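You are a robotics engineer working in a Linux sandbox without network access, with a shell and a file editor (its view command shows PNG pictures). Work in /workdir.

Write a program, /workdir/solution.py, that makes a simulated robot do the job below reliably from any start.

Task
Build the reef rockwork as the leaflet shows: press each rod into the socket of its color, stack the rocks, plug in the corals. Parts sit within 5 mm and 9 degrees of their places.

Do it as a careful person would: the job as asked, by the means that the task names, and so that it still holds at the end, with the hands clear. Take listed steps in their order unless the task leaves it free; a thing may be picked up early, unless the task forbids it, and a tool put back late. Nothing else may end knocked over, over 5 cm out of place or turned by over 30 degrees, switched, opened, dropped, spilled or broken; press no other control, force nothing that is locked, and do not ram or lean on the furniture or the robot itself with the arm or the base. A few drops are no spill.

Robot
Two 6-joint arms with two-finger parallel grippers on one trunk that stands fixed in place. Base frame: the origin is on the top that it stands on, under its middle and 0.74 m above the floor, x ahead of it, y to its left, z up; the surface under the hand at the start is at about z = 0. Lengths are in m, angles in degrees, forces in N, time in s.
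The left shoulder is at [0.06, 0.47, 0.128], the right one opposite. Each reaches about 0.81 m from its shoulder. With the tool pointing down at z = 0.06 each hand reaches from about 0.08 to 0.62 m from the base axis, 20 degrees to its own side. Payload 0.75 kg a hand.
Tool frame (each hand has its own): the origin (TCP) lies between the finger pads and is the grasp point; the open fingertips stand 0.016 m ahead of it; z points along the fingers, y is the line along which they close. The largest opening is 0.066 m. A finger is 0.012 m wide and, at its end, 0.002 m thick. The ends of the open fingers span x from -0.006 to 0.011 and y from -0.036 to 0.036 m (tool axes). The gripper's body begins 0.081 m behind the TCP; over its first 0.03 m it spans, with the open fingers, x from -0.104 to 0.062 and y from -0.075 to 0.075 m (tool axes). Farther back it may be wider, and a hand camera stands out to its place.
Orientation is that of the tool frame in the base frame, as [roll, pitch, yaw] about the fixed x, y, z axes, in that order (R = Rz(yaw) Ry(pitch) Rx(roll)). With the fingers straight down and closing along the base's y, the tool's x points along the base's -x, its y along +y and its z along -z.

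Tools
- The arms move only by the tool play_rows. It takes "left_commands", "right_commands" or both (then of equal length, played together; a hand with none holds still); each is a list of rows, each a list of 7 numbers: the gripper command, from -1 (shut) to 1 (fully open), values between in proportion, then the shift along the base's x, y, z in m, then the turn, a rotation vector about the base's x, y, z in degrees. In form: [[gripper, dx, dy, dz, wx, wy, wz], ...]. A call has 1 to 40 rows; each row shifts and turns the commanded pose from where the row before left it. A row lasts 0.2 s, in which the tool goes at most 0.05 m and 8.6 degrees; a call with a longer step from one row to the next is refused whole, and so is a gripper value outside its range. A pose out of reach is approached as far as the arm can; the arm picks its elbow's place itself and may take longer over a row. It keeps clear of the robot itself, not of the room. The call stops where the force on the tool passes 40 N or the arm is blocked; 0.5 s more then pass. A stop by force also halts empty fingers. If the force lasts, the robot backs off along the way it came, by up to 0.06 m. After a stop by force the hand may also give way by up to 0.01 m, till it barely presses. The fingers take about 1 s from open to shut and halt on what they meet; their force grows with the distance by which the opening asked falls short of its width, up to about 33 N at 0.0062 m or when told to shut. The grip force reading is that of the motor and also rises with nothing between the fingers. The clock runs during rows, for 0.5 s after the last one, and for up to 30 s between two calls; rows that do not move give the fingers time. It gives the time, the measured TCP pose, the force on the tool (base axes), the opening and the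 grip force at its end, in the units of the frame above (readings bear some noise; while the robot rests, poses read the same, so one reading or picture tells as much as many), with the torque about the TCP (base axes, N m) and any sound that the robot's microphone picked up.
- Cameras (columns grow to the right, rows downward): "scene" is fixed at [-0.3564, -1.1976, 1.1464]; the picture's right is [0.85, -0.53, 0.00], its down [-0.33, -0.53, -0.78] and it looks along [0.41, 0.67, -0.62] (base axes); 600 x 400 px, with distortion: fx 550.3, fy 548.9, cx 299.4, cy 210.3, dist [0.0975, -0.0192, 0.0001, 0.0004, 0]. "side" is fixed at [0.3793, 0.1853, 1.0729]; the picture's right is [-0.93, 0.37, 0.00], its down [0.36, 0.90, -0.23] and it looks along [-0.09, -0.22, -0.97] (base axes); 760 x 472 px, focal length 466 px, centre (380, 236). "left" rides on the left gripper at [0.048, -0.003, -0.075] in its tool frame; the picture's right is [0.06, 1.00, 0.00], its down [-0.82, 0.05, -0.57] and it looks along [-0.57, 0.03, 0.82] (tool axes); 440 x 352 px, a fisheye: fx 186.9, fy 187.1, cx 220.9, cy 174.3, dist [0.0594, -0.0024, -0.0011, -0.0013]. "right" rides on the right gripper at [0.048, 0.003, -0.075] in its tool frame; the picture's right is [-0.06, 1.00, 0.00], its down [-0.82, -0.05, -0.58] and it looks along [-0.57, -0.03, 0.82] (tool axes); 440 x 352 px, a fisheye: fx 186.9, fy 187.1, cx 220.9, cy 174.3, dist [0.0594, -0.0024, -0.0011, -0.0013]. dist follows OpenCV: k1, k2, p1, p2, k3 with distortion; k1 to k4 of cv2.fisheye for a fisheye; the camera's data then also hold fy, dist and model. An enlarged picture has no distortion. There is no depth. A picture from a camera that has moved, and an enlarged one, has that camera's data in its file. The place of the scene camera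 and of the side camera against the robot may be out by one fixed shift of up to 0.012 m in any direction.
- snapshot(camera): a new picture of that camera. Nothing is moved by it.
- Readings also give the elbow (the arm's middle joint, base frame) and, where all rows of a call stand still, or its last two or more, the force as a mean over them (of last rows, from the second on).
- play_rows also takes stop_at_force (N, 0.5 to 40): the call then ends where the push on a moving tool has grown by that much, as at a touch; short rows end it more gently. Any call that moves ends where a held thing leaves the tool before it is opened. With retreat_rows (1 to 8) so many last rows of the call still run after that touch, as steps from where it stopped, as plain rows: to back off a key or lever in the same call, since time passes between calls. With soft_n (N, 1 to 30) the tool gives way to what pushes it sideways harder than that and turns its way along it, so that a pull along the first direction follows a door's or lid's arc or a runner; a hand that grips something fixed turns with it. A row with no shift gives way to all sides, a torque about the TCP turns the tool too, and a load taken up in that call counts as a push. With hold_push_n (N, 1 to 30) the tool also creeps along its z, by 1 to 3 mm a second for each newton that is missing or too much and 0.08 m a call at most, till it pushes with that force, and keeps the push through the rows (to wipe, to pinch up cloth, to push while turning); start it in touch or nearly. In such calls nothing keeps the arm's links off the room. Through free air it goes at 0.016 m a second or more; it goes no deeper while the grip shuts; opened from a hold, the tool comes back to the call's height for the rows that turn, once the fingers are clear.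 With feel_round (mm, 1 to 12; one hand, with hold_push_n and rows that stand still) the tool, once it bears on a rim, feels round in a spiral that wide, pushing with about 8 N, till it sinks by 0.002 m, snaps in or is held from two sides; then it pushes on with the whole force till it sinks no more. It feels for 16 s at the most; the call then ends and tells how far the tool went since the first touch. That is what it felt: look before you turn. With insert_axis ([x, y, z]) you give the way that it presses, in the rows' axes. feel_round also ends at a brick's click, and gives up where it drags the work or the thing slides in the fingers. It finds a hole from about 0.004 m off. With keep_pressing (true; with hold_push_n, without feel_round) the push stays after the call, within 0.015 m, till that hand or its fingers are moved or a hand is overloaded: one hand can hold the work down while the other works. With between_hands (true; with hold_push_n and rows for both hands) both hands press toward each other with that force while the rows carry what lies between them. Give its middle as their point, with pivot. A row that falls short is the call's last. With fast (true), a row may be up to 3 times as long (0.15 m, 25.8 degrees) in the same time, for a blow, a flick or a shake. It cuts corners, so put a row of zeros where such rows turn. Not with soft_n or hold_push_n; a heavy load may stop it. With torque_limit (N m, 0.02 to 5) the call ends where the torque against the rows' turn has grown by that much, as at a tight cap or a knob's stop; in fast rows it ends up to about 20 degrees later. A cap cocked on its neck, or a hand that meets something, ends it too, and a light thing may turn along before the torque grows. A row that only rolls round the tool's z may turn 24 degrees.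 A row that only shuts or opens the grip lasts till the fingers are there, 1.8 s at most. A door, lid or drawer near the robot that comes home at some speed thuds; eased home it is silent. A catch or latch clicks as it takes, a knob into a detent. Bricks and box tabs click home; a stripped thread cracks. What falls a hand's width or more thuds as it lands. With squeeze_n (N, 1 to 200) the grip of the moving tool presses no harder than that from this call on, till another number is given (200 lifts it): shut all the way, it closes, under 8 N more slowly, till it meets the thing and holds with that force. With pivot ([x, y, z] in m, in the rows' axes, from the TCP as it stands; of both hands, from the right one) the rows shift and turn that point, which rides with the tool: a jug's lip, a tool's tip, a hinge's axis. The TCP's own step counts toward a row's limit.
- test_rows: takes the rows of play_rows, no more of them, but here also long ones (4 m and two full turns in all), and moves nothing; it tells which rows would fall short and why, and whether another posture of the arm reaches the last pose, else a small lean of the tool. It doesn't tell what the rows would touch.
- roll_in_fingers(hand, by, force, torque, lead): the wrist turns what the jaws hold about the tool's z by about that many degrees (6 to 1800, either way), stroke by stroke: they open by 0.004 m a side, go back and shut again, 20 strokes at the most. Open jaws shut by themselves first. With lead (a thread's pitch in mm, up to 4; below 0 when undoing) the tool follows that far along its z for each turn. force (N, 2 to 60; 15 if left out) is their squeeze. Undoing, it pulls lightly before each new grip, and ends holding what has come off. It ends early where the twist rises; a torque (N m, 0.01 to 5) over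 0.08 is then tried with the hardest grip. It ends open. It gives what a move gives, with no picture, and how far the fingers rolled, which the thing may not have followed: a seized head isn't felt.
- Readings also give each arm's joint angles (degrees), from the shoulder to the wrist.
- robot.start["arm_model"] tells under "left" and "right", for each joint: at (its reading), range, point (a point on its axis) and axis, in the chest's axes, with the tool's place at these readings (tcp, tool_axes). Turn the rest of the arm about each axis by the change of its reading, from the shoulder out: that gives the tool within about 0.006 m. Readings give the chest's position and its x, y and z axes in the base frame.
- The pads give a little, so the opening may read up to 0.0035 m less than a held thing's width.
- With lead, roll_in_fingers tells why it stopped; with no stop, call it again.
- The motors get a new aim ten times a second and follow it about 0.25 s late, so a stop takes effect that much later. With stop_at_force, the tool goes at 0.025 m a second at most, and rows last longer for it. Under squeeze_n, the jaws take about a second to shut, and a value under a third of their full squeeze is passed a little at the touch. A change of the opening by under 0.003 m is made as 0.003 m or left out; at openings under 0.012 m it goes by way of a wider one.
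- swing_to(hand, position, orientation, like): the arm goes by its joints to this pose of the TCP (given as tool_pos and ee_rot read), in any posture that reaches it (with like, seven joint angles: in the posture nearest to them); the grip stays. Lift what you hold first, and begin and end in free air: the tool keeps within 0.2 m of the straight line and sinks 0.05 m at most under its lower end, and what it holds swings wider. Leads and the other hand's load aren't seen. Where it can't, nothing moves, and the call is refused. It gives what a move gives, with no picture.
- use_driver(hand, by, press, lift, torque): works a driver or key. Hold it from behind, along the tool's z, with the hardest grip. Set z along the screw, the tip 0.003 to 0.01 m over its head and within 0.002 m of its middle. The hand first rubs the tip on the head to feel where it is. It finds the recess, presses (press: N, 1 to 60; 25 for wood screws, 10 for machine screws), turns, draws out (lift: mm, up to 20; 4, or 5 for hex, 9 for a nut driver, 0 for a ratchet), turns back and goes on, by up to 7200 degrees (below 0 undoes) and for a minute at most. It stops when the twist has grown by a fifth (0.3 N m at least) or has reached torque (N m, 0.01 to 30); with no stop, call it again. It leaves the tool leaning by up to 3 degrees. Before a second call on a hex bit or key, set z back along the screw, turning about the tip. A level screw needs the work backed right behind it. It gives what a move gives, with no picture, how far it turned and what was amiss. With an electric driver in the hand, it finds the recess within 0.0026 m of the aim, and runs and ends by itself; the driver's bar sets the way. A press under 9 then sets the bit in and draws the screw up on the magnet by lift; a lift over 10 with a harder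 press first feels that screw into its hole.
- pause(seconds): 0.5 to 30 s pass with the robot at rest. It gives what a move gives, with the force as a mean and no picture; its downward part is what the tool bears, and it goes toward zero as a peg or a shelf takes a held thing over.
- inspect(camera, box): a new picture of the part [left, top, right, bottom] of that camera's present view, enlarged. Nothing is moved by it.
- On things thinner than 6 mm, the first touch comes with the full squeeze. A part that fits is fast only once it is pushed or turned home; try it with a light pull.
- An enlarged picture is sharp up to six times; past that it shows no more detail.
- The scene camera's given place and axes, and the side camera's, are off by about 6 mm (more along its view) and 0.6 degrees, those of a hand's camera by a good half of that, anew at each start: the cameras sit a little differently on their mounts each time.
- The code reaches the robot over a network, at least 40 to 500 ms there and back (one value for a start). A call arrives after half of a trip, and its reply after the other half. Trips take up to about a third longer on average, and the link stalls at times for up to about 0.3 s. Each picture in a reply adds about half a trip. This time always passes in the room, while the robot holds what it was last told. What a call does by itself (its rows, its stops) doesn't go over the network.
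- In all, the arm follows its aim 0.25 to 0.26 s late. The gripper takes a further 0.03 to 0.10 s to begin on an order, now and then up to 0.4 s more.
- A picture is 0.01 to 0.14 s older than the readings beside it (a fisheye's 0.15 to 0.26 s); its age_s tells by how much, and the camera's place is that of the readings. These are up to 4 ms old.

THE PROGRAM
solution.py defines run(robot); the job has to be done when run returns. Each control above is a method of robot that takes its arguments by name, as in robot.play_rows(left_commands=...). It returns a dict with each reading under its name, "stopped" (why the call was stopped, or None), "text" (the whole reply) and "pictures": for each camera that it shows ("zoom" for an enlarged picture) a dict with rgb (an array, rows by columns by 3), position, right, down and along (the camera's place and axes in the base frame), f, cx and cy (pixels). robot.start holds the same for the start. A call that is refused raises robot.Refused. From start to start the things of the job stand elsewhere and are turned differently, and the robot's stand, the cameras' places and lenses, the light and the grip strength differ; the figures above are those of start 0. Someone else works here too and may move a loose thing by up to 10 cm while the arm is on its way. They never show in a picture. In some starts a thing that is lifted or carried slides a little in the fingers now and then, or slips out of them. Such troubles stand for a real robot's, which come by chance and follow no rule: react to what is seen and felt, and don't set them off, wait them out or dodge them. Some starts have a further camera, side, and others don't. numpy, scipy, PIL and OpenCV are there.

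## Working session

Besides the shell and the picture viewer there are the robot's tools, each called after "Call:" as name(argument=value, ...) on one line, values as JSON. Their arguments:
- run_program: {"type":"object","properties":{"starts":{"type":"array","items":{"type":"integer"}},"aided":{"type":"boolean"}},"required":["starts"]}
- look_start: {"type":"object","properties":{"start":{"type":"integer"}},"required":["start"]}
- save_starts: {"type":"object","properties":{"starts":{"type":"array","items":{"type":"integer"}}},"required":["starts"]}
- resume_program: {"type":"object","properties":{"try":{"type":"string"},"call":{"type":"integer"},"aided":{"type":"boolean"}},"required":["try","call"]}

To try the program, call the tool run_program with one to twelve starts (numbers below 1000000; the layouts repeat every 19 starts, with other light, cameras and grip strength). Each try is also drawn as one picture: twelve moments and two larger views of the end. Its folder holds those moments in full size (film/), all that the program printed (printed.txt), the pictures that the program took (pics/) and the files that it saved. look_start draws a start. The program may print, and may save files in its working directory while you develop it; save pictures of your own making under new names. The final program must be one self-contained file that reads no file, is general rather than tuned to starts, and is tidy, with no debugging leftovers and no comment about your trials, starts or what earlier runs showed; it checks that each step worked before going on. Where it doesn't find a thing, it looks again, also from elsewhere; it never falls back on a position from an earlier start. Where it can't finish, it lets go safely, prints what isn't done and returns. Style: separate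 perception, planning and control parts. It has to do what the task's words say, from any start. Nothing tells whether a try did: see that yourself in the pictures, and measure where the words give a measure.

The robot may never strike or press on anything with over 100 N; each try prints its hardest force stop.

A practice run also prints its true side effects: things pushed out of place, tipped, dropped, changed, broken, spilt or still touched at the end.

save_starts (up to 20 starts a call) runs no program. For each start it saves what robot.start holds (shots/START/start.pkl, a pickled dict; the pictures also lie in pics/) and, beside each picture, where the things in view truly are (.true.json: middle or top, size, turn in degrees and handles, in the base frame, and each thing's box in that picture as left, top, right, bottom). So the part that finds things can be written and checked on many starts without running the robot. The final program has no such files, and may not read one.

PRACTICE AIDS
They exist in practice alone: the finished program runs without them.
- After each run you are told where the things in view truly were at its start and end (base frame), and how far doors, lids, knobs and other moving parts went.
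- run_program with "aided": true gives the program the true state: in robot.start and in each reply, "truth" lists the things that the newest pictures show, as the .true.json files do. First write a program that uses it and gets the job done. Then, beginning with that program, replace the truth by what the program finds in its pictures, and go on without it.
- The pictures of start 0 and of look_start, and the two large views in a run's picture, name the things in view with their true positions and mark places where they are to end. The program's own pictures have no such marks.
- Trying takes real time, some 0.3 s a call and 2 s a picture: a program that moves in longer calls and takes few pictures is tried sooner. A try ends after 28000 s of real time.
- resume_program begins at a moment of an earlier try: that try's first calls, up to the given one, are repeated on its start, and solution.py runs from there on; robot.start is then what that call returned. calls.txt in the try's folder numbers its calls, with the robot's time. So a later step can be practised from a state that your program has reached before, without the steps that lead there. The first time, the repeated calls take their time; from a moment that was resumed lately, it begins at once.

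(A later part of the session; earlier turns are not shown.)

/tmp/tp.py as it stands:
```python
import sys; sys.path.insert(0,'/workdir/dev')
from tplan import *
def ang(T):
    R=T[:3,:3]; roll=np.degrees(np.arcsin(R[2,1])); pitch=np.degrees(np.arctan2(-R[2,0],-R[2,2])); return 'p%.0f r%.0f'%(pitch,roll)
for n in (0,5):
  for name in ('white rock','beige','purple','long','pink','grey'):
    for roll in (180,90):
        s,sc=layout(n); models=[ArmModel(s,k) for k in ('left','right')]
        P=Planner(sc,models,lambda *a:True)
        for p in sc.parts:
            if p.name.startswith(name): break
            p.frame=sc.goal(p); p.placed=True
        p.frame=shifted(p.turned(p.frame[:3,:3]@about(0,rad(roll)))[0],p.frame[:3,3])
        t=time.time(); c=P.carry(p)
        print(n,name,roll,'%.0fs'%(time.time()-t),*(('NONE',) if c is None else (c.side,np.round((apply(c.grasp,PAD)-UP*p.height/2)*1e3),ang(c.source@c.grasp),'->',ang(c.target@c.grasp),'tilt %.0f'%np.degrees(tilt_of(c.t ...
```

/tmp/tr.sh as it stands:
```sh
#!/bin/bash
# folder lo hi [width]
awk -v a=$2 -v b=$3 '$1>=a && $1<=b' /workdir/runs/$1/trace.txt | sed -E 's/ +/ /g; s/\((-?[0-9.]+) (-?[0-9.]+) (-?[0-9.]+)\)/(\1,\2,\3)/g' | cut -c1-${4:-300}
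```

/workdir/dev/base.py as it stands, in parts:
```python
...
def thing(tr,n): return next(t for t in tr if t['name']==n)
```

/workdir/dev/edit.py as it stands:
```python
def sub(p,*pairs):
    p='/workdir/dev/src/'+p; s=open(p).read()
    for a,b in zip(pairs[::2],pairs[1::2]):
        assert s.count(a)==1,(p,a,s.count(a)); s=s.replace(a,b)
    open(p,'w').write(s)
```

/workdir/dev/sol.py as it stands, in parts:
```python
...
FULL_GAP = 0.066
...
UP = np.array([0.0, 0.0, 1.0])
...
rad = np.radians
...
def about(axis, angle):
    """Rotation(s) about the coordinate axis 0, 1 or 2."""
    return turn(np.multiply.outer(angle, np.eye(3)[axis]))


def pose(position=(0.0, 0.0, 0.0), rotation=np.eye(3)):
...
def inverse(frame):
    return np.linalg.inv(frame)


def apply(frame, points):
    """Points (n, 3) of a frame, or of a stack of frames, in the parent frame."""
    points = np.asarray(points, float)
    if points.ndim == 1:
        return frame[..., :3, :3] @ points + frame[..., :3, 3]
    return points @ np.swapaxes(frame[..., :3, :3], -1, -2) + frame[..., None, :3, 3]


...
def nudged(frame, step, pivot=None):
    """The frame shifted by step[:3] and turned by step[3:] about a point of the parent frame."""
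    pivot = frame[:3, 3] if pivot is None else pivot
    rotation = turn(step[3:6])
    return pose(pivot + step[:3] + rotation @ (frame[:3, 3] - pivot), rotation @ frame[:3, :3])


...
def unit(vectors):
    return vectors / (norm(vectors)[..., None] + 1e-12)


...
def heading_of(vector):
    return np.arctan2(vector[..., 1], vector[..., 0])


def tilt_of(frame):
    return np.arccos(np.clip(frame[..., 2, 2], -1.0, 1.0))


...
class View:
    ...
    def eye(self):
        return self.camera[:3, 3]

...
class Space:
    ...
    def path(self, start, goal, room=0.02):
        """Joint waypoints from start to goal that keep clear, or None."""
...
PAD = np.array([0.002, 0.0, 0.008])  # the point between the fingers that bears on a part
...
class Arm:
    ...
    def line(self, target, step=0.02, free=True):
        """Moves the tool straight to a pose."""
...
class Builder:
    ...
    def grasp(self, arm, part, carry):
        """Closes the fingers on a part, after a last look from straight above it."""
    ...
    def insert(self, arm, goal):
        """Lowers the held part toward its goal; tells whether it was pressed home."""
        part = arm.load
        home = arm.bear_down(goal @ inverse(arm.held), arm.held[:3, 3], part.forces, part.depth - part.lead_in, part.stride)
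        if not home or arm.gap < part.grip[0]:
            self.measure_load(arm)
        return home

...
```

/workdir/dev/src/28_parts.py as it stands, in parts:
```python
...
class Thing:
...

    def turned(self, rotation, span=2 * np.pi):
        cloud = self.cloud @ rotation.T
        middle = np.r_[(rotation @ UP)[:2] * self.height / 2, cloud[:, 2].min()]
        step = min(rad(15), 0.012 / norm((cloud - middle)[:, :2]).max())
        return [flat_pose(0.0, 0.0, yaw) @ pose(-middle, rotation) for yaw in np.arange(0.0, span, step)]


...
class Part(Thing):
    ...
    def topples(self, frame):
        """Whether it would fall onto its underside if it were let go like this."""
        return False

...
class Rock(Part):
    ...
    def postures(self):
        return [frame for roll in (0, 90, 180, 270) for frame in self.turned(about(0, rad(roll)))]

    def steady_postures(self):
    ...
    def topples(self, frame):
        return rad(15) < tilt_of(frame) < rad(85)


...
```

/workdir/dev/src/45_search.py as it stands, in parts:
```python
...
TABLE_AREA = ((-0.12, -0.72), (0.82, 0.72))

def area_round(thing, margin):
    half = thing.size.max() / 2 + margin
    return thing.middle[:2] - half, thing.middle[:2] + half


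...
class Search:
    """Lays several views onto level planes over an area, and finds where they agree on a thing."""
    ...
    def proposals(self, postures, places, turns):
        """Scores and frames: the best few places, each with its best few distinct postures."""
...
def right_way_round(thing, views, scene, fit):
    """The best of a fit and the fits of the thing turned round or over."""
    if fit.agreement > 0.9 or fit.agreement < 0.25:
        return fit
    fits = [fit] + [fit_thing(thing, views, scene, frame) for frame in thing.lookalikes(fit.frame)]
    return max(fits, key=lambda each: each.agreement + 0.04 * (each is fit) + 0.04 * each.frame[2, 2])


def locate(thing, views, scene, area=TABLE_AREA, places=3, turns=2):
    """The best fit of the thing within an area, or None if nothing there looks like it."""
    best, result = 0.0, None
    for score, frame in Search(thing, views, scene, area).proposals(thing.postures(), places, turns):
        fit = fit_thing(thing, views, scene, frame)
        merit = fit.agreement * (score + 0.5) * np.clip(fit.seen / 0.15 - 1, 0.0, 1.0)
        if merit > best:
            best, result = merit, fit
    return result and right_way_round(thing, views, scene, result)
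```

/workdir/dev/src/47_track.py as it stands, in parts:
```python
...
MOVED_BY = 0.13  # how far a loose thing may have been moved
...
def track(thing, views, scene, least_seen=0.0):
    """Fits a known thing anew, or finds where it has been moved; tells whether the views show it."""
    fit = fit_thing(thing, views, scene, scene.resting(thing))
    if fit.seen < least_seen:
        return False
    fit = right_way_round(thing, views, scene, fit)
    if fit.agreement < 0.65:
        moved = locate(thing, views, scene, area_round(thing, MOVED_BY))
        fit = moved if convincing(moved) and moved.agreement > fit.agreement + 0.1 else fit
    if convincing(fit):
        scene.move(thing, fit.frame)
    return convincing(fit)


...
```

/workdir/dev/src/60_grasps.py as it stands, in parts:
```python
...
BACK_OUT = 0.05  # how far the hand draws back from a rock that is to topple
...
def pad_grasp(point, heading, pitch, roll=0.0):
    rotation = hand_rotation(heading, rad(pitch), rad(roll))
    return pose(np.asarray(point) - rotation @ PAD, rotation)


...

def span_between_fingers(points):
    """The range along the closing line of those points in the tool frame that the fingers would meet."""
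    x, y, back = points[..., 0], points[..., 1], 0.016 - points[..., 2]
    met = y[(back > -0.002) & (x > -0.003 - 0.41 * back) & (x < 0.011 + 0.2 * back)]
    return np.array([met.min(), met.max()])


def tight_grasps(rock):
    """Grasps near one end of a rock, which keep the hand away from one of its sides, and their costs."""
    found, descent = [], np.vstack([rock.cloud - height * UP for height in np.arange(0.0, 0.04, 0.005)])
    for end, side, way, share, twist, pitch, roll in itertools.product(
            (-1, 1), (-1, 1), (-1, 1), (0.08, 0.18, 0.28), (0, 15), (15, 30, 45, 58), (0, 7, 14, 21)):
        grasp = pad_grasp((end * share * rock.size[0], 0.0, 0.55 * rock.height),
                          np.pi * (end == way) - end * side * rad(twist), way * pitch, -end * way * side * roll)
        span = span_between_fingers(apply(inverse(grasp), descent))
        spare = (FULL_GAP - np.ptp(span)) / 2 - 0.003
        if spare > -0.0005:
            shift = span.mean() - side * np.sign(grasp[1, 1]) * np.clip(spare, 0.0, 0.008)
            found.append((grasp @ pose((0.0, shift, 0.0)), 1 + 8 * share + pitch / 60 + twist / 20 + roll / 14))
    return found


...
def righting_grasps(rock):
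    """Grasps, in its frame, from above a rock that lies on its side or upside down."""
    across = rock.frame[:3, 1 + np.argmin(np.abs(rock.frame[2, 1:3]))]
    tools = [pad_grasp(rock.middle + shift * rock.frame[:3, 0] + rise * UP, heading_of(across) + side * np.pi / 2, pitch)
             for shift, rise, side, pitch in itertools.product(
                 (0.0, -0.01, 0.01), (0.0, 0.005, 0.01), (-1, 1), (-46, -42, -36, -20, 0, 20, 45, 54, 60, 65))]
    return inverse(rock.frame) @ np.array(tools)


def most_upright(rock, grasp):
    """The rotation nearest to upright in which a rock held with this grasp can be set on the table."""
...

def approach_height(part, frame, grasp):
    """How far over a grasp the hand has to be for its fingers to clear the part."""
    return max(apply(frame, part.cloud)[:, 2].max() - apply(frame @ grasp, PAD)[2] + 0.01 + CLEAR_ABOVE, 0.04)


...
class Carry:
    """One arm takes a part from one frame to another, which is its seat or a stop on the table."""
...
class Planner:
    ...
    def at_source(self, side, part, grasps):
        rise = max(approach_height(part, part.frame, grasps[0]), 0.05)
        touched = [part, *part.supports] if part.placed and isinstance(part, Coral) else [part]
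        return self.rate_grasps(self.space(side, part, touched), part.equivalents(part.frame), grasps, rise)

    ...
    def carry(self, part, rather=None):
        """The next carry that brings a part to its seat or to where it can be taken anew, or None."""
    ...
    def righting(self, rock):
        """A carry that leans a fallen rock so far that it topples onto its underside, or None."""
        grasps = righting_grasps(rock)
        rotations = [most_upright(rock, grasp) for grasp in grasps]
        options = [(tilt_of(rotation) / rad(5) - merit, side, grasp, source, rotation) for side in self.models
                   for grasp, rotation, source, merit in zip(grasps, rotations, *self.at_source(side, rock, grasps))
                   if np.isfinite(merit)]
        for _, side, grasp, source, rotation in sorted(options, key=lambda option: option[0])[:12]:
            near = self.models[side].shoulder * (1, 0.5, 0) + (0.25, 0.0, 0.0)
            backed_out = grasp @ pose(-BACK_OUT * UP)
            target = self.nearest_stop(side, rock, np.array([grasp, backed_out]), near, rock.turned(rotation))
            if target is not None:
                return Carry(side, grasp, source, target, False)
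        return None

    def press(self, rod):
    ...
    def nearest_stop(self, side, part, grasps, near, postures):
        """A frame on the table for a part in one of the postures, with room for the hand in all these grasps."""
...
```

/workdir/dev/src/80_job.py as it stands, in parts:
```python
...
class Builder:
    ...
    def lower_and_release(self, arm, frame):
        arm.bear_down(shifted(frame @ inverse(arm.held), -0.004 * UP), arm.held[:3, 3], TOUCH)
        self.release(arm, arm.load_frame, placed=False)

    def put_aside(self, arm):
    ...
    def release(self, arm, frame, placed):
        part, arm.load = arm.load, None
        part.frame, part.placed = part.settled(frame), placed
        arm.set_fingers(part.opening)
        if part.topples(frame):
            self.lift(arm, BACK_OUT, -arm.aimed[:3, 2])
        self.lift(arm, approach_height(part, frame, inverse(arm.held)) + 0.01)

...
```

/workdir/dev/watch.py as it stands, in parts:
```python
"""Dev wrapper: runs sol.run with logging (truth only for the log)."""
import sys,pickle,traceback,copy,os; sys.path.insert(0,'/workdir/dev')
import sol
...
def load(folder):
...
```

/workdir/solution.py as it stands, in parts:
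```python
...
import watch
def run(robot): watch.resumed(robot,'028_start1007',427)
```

View /tmp/a.png

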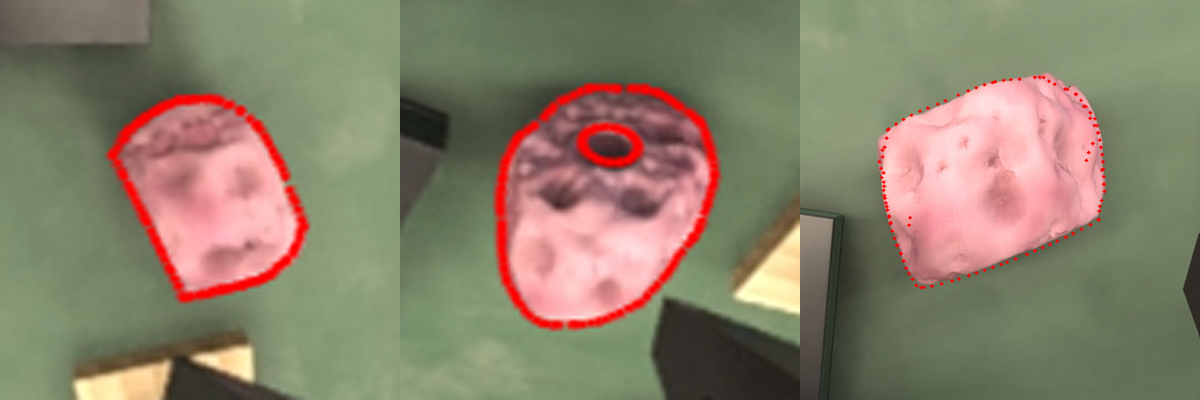

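```bash
cd /workdir; cat > /tmp/t.py <<'E'
import sys; sys.path.insert(0,'/workdir/dev')
from watch import *
def slopes(rock,grasp):
    p=apply(inverse(grasp),rock.surface); x,y,back=p[:,0],p[:,1],0.016-p[:,2]
    def span(g):
        m=y[(back>-g)&(back<0.024+g)&(x>-0.001-0.25*back-g)&(x<0.009+0.2*back+g)]; return np.array([-m.min(),m.max()])
    return (span(0.005)-span(0))/0.005, span(0).sum()
for f in ('028_start1028','028_start1029','028_start1021','028_start1007','030_start1007'):
    L=load(f); last=None
    for n,name,s in L['states']:
        b=pickle.loads(s); c=b.carry
        if c is not None and last and 'rock' in last:
            rock=[p for p in b.scene.parts if p.name==last][0]; sl,w=slopes(rock,c.grasp)
            print(f,n,last[:6],np.round((apply(c.grasp,PAD)-UP*rock.height/2)*1e3),'twist %.0f roll %.0f'%(np.degrees(np.arcsin(c.grasp[0,1])),np.degrees(np.arcsin(c.grasp[2,1]))),'slopes %.2f %.2f w %.1f'%(*sl,w*1e3))
        last=name
E
python3 /tmp/t.py; /tmp/tr.sh 028_start1028 289 312 200 | grep -v "track plate\|track holder"; grep -n "purple" -A14 runs/028_start1029/trace.txt | sed -n '/== purple/,$p' | grep "held\|carry\|PRINT" | cut -c1-170 | head -12
```

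```text
028_start1028 238 white  [0. 0. 0.] twist -0 roll 0 slopes 0.00 0.00 w 57.5
028_start1028 261 beige  [19.  7.  1.] twist 17 roll 7 slopes 0.49 0.30 w 49.6
028_start1028 333 beige  [6. 1. 2.] twist -18 roll -14 slopes 0.00 0.16 w 58.3
028_start1028 369 purple [0. 0. 0.] twist -0 roll 0 slopes 0.00 0.00 w 53.3
028_start1028 413 long a [0. 0. 0.] twist -0 roll 0 slopes 0.33 0.27 w 38.0
028_start1028 449 pink r [0. 0. 0.] twist 0 roll 0 slopes 0.00 0.00 w 48.1
028_start1028 485 grey r [0. 0. 0.] twist -0 roll 0 slopes 0.00 0.00 w 49.5
028_start1029 257 white  [0. 0. 0.] twist -0 roll 0 slopes 0.00 0.00 w 57.5
028_start1029 300 beige  [0. 0. 0.] twist -0 roll 0 slopes 0.00 0.00 w 55.6
028_start1029 330 purple [-6.  2.  2.] twist -10 roll 18 slopes 0.13 0.00 w 60.3
028_start1029 378 purple [0. 0. 0.] twist 0 roll 0 slopes 0.00 0.00 w 53.3
028_start1029 415 long a [0. 0. 0.] twist 0 roll 0 slopes 0.25 0.32 w 37.5
028_start1029 477 pink r [0. 0. 0.] twist 0 roll 0 slopes 0.00 0.00 w 48.1
028_start1029 521 grey r [ 0.  0. -0.] twist 0 roll 0 slopes 0.00 0.00 w 49.5
028_start1021 241 white  [0. 0. 0.] twist 0 roll 0 slopes 0.05 0.00 w 57.2
028_start1021 257 beige  [0. 0. 0.] twist 0 roll 0 slopes 0.00 0.00 w 55.6
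028_start1021 296 beige  [0. 0. 0.] twist 0 roll 0 slopes 0.00 0.00 w 55.6
028_start1021 347 purple [ 0.  0. -0.] twist 3 roll -7 slopes 0.00 0.13 w 53.7
028_start1021 390 long a [0. 0. 0.] twist 0 roll 0 slopes 0.25 0.32 w 37.5
028_start1021 433 pink r [0. 0. 0.] twist 0 roll 0 slopes 0.00 0.00 w 48.1
028_start1021 469 grey r [ 0.  0. -0.] twist 0 roll 0 slopes 0.00 0.00 w 49.5
028_start1007 198 white  [0. 0. 0.] twist 0 roll 0 slopes 0.05 0.00 w 57.2
028_start1007 245 white  [0. 0. 0.] twist 0 roll 0 slopes 0.05 0.00 w 57.2
028_start1007 289 beige  [0. 0. 0.] twist 0 roll 0 slopes 0.00 0.00 w 55.6
028_start1007 330 purple [0. 0. 0.] twist 0 roll 0 slopes 0.00 0.00 w 53.3
028_start1007 373 long a [0. 0. 0.] twist 0 roll 8 slopes 0.26 0.35 w 37.1
028_start1007 393 pink r [0. 0. 0.] twist -0 roll 0 slopes 0.00 0.01 w 48.1
030_start1007 444 pink r [ 10.  -1. -10.] twist 0 roll -4 slopes 0.00 0.25 w 46.7
030_start1007 463 pink r [-10.   0. -10.] twist -0 roll 3 slopes 0.01 0.12 w 47.7
030_start1007 562 pink r [-11.   0. -10.] twist 0 roll 2 slopes 0.00 0.07 w 47.9
030_start1007 585 pink r [ 10.  -1. -10.] twist -0 roll 3 slopes 0.21 0.00 w 47.0
 289 542 accepts True
 289 542 carry right pitch -15 roll -14 1s
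 294 557 track beige rock a0.96 s1.00 n276 d [-0.8 2.2 0.8] err [3.5 0.4 0.8] tilt 0/0 yaw 2 [91, 92]
 294 557 track orange polyp coral a0.98 s0.22 n45 d [ 1.2 1.8 -0.1] err [ 6.4 1.8 -0.4] tilt 103/99 [91, 92]
 295 557 accepts False
 296 557 accepts True
 296 557 carry right pitch -15 roll -14 1s
 298 563 close a0.98 s1.00 n138 d [ 0.2 0.5 -0.5] err [3.6 0.9 0.3] tilt 0/0 yaw 1 93
 299 565 settle [ 0.6 0.8 -0.6]
 304 572 held a0.92 s0.78 n108 gap 55.7 d [ 0.3 -0.4 -0.3] [ 0.2 -0.2 -0.4] err [3. 0.9 0.9] tilt 0/0 yaw 1 94
 308 581 plate a0.99 s0.18 n200 err [ 1. 1.4 -0. ] tilt 0/0 yaw 1 [95, 96]
 308 581 built yellow rod a1.00 s0.79 n114 d [ 0.2 -0.2 0.4] err [1.3 1.4 0.4] tilt 0/0 [95, 96]
 311 584 held a0.92 s0.80 n111 gap 54.7 d [ 1.9 -0.3 0.6] [ 1.1 -0.3 -2.4] err [ 3. 2.6 -0.2] tilt 0/1 yaw 1 98
118- 305  540  carry right pitch -32 roll 18 STOP [180. -75.] 13s
124- 312  566  carry right pitch -32 roll 18 STOP [180. -75.] 8s
127- 321  586  held a0.93 s0.80 n111 gap 57.0 d [0.2 0.4 0.1] [-0.3 -0.   0.4] err [-4.5 -0.9 -0.2] tilt 1/0 yaw 0 89
128- 323  592  held a0.98 s0.80 n111 gap 57.0 d [0.1 0.3 0.1] [-0.2 -0.1  0.4] err [-1.3  0.7 -0.3] tilt 2/2 yaw -0 90
131- 330  601  carry left pitch 10 roll 0  0s
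135- 336  616  carry left pitch 10 roll 0  0s
138- 346  632  held a0.88 s0.72 n99 gap 51.6 d [0.4 0.7 0.2] [-0.1 -0.1 -0.5] err [-0.7  0.6 -0. ] tilt 1/0 yaw -1 94
141- 353  645  held a0.87 s0.72 n99 gap 51.6 d [0.4 0.7 0.2] [ 0.1 -0.1 -0.4] err [ 1.1 -0.5 -0.4] tilt 0/1 yaw -1 98
147- 378  679  carry left pitch -0 roll 0  0s
151- 382  688  carry left pitch -0 roll 0  0s
154- 391  702  held a1.00 s0.80 n133 gap 27.0 d [ 1.2  0.4 -0.3] [-0.3 -0.1  0.7] err [ 1.6 -0.3  0.5] tilt 0/1 yaw -180 104
158- 398  714  held a0.89 s0.80 n132 gap 27.0 d [ 1.1  0.3 -0.4] [-0.1  0.1  0.8] err [0.6 0.2 0.3] tilt 0/1 yaw 180 108
```

```bash
cd /workdir; cat > /tmp/e.py <<'E'
import sys; sys.path.insert(0,'/workdir/dev')
from edit import sub
sub('28_parts.py',
'''        return rad(15) < tilt_of(frame) < rad(85)
''','''        return rad(15) < tilt_of(frame) < rad(115)
''',
'''        """Whether it would fall onto its underside if it were let go like this."""''',
'''        """Whether it leans, and can be made to fall onto its underside from there."""''',
'''        return [frame for roll in (0, 90, 180, 270) for frame in self.turned(about(0, rad(roll)))]
''','''        return self.turned(np.eye(3)) + self.turned(about(0, np.pi))

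    def rare_postures(self):
        frames = [frame for angle in range(0, 360, 30) for frame in self.turned(about(0, np.pi / 2) @ about(2, rad(angle)))]
        return [frame for frame in frames if frame[2, 3] < 0.042]
''',
'''    def turned(self, rotation, span=2 * np.pi):''','''    def rare_postures(self):
        """Further ones, which are only tried where those do not fit."""
        return []

    def turned(self, rotation, span=2 * np.pi):''')
sub('45_search.py',
'''def area_round(thing, margin):
    half = thing.size.max() / 2 + margin
    return thing.middle[:2] - half, thing.middle[:2] + half
''','''def area_round(thing, frame, margin):
    middle, half = apply(frame, UP * thing.height / 2)[:2], thing.size.max() / 2 + margin
    return middle - half, middle + half
''',
'''def locate(thing, views, scene, area=TABLE_AREA, places=3, turns=2):
    """The best fit of the thing within an area, or None if nothing there looks like it."""
    best, result = 0.0, None
    for score, frame in Search(thing, views, scene, area).proposals(thing.postures(), places, turns):
''','''def best_fit(thing, views, scene, area, postures, places, turns):
    best, result = 0.0, None
    for score, frame in Search(thing, views, scene, area).proposals(postures, places, turns):
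''',
'''    return result and right_way_round(thing, views, scene, result)
''','''    return result and right_way_round(thing, views, scene, result)


def locate(thing, views, scene, area=TABLE_AREA):
    """The best fit of the thing within an area, or None if nothing there looks like it."""
    fit = best_fit(thing, views, scene, area, thing.postures(), 3, 2)
    if fit is not None and fit.agreement < 0.75 and thing.rare_postures():
        rare = best_fit(thing, views, scene, area_round(thing, fit.frame, 0.04), thing.rare_postures(), 1, 16)
        if rare is not None and rare.agreement > fit.agreement + 0.1:
            return rare
    return fit
''')
sub('47_track.py','area_round(thing, MOVED_BY)','area_round(thing, thing.frame, MOVED_BY)')
sub('60_grasps.py',
'''def span_between_fingers(points):
    """The range along the closing line of those points in the tool frame that the fingers would meet."""
    x, y, back = points[..., 0], points[..., 1], 0.016 - points[..., 2]
    met = y[(back > -0.002) & (x > -0.003 - 0.41 * back) & (x < 0.011 + 0.2 * back)]
    return np.array([met.min(), met.max()])
''','''def span_between_fingers(points, margin=0.0):
    """The range along the closing line of those points in the tool frame that the fingers would meet."""
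    x, y, back = points[..., 0], points[..., 1], 0.016 - points[..., 2]
    met = y[(back > -margin) & (x > -0.001 - 0.35 * back - margin) & (x < 0.009 + 0.2 * back + margin)]
    return np.array([met.min(), met.max()])


def taper(rock, grasp):
    """How steeply a rock widens next to the fingers; where it does, they squeeze it out."""
    points = apply(inverse(grasp), rock.surface)
    return (np.ptp(span_between_fingers(points, 0.005)) - np.ptp(span_between_fingers(points))) / 0.01
''',
'''        span = span_between_fingers(apply(inverse(grasp), descent))
        spare = (FULL_GAP - np.ptp(span)) / 2 - 0.003
        if spare > -0.0005:
''','''        span = span_between_fingers(apply(inverse(grasp), descent), 0.002)
        spare, slope = (FULL_GAP - np.ptp(span)) / 2 - 0.003, taper(rock, grasp)
        if spare > -0.0005 and slope < 0.35:
''',
'''1 + 8 * share + pitch / 60 + twist / 20 + roll / 14))''','''1 + 5 * share + 10 * slope + pitch / 60 + twist / 20 + roll / 14))''',
'''    tools = [pad_grasp(rock.middle + shift * rock.frame[:3, 0] + rise * UP, heading_of(across) + side * np.pi / 2, pitch)
             for shift, rise, side, pitch in itertools.product(
                 (0.0, -0.01, 0.01), (0.0, 0.005, 0.01), (-1, 1), (-46, -42, -36, -20, 0, 20, 45, 54, 60, 65))]
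    return inverse(rock.frame) @ np.array(tools)
''','''    rise = 0.007 if abs(across @ rock.frame[:3, 2]) > 0.9 else 0.0  # its flat faces can be held higher up
    tools = [pad_grasp(rock.middle + rise * UP, heading_of(across) + side * np.pi / 2, pitch)
             for side in (-1, 1) for pitch in (-42, -36, -30, -20, -10, 0, 10, 20, 30, 40, 46, 52, 58)]
    return inverse(rock.frame) @ np.array(tools)
''',
'''def approach_height(''','''def rolled(rock, frame, grasp):
    """The tool pose that rolls a leaning rock on along the table, like a wheel, until it is sure to topple."""
    tool, axis = frame @ grasp, unit(np.cross(frame[:3, 2], UP))
    pad, angle = apply(tool, PAD), tilt_of(frame) - 0.6 * np.arctan2(rock.size[0], rock.height)
    if angle < 0 or abs(axis @ tool[:3, 1]) < 0.8:
        return tool
    sinks = apply(nudged(frame, np.r_[0.0, 0.0, 0.0, angle * axis], pad), rock.cloud)[:, 2].min() + 0.004
    return nudged(tool, np.r_[1.2 * angle * pad[2] * np.cross(axis, UP) - sinks * UP, -0.5 * angle * axis], pad)


def approach_height(''',
'''        rotations = [most_upright(rock, grasp) for grasp in grasps]
        options = [(tilt_of(rotation) / rad(5) - merit, side, grasp, source, rotation) for side in self.models
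                   for grasp, rotation, source, merit in zip(grasps, rotations, *self.at_source(side, rock, grasps))
                   if np.isfinite(merit)]
        for _, side, grasp, source, rotation in sorted(options, key=lambda option: option[0])[:12]:
            near = self.models[side].shoulder * (1, 0.5, 0) + (0.25, 0.0, 0.0)
            backed_out = grasp @ pose(-BACK_OUT * UP)
            target = self.nearest_stop(side, rock, np.array([grasp, backed_out]), near, rock.turned(rotation))
            if target is not None:
                return Carry(side, grasp, source, target, False)
        return None
''','''        takes = [(merit, side, grasp, source) for side in self.models
                 for grasp, source, merit in zip(grasps, *self.at_source(side, rock, grasps)) if np.isfinite(merit)]
        leaning = [(take, most_upright(rock, take[2])) for take in takes]
        leaning = sorted((option for option in leaning if rock.topples(option[1])),
                         key=lambda option: tilt_of(option[1]) / rad(10) - option[0][0])
        # Where it cannot be leaned, it is first taken as it lies to where there is more room.
        lying = [(take, take[3][:3, :3]) for take in sorted(takes, key=lambda take: -take[0])]
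        for (_, side, grasp, source), rotation in leaning[:10] + lying[:3]:
            postures = rock.turned(rotation)
            last = inverse(postures[0]) @ (rolled(rock, postures[0], grasp) if rock.topples(rotation) else postures[0] @ grasp)
            near = self.models[side].shoulder * (1, 0.5, 0) + (0.25, 0.0, 0.0)
            target = self.nearest_stop(side, rock, np.array([grasp, last, last @ pose(-BACK_OUT * UP)]), near, postures)
            if target is not None:
                return Carry(side, grasp, source, target, False)
        return None
''')
sub('80_job.py',
'''        self.release(arm, arm.load_frame, placed=False)
''','''        frame = arm.load_frame
        if arm.load.topples(frame):
            arm.line(rolled(arm.load, frame, inverse(arm.held)), step=0.004, free=False)
        self.release(arm, frame, placed=False)
''')
E
python3 /tmp/e.py; python3 dev/build.py; python3 /tmp/tp.py; cat > /tmp/t.py <<'E'
import sys; sys.path.insert(0,'/workdir/dev')
from watch import *
L=load('030_start1007')
def ang(T):
    R=T[:3,:3]; roll=np.degrees(np.arcsin(R[2,1])); pitch=np.degrees(np.arctan2(-R[2,0],-R[2,2])); return 'p%.0f r%.0f'%(pitch,roll)
for n,name,s in L['states']:
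    b=pickle.loads(s); p=[p for p in b.scene.parts if p.name==name][0]; b.planner.accepts=lambda *a:True
    if p.frame is None: continue
    t=time.time(); c=b.planner.carry(p)
    print(n,np.round(p.middle,3),'%.0fs'%(time.time()-t),*(('NONE',) if c is None else (c.side,ang(c.source@c.grasp),'->',ang(c.target@c.grasp),'tilt %.0f'%np.degrees(tilt_of(c.target)),np.round(c.target[:2,3],2))),flush=True)
E
python3 /tmp/t.py
```

```text
0 white rock 180 0s right [ 0.  0. -0.] p-30 r-0 -> p71 r-11 tilt 79 [ 0.14 -0.22]
0 white rock 90 1s right [0. 7. 0.] p-30 r0 -> p14 r55 tilt 35 [ 0.24 -0.43]
0 beige 180 0s right [0. 0. 0.] p52 r0 -> p-44 r-3 tilt 84 [ 0.17 -0.23]
0 beige 90 1s right [0. 7. 0.] p-30 r0 -> p25 r-49 tilt 41 [ 0.17 -0.25]
0 purple 180 0s right [-0. -0.  0.] p-36 r0 -> p68 r3 tilt 76 [ 0.43 -0.35]
0 purple 90 1s right [-0.  7. -0.] p-0 r0 -> p-0 r56 tilt 34 [ 0.44 -0.34]
0 long 180 2s NONE
0 long 90 1s left [-0.  7. -0.] p-10 r0 -> p36 r-54 tilt 36 [0.16 0.22]
0 pink 180 1s left [ 0. -0. -0.] p-36 r-0 -> p65 r-7 tilt 79 [0.2 0.2]
0 pink 90 1s left [ 0.  7. -0.] p-20 r0 -> p-0 r40 tilt 50 [0.4  0.16]
0 grey 180 1s left [-0. -0.  0.] p-20 r0 -> p64 r0 tilt 96 [0.36 0.27]
0 grey 90 0s left [ 0.  7. -0.] p20 r0 -> p0 r-40 tilt 50 [0.36 0.26]
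5 white rock 180 1s left [ 0. -0.  0.] p-30 r-0 -> p71 r-11 tilt 79 [0.39 0.22]
5 white rock 90 1s left [0. 7. 0.] p40 r0 -> p0 r-56 tilt 34 [0.41 0.26]
5 beige 180 1s right [-0.  0. -0.] p-36 r0 -> p68 r-13 tilt 77 [ 0.39 -0.12]
5 beige 90 1s right [-0.  7. -0.] p-0 r0 -> p-25 r49 tilt 41 [ 0.24 -0.39]
5 purple 180 1s right [0. 0. 0.] p-36 r0 -> p68 r-1 tilt 76 [ 0.21 -0.29]
5 purple 90 1s right [0. 7. 0.] p-0 r0 -> p-0 r-56 tilt 34 [ 0.19 -0.25]
5 long 180 1s left [ 0. -0.  0.] p-36 r-0 -> p88 r0 tilt 56 [0.31 0.23]
5 long 90 1s left [ 0.  7. -0.] p-30 r0 -> p16 r-59 tilt 31 [0.31 0.25]
5 pink 180 1s right [0. 0. 0.] p-36 r0 -> p65 r-9 tilt 79 [ 0.22 -0.31]
5 pink 90 1s right [-0.  7.  0.] p20 r0 -> p-32 r39 tilt 51 [ 0.23 -0.31]
5 grey 180 0s left [ 0. -0.  0.] p-36 r0 -> p64 r-3 tilt 80 [0.32 0.26]
5 grey 90 0s left [ 0.  7. -0.] p-10 r0 -> p-0 r40 tilt 50 [0.31 0.21]
427 [0.2 0.2 0. ] 1s left p-10 r0 -> p64 r-23 tilt 104 [0.4 0.4]
444 [0.2 0.2 0. ] 1s left p-10 r-0 -> p64 r-23 tilt 106 [0.4 0.4]
497 [0.2 0.2 0. ] 1s NONE
504 [0.2 0.2 0. ] 1s NONE
511 [0.2 0.2 0. ] 1s NONE
518 [0.2 0.2 0. ] 1s NONE
525 [0.2 0.2 0. ] 1s NONE
532 [0.2 0.2 0. ] 1s NONE
539 [0.2 0.2 0. ] 1s NONE
562 [0.2 0.2 0. ] 1s left p0 r0 -> p29 r44 tilt 56 [0.3 0.2]
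585 [0.2 0.2 0. ] 0s left p20 r0 -> p20 r0 tilt 0 [ 0.2 -0.1]
```

```bash
cd /workdir && wc -l dev/src/*.py && ls runs | tail -5
```

```text
    13 dev/src/00_head.py
    71 dev/src/10_kit.py
   159 dev/src/20_geometry.py
    39 dev/src/22_block.py
   141 dev/src/25_camera.py
   383 dev/src/28_parts.py
    92 dev/src/30_view.py
   150 dev/src/35_contour.py
    90 dev/src/40_plate.py
   132 dev/src/45_search.py
   113 dev/src/47_track.py
   124 dev/src/50_space.py
    78 dev/src/55_looks.py
   270 dev/src/60_grasps.py
   211 dev/src/70_arm.py
   144 dev/src/75_crew.py
   315 dev/src/80_job.py
  2525 total
028_start1021
028_start1028
028_start1029
029_start1007
030_start1007
```

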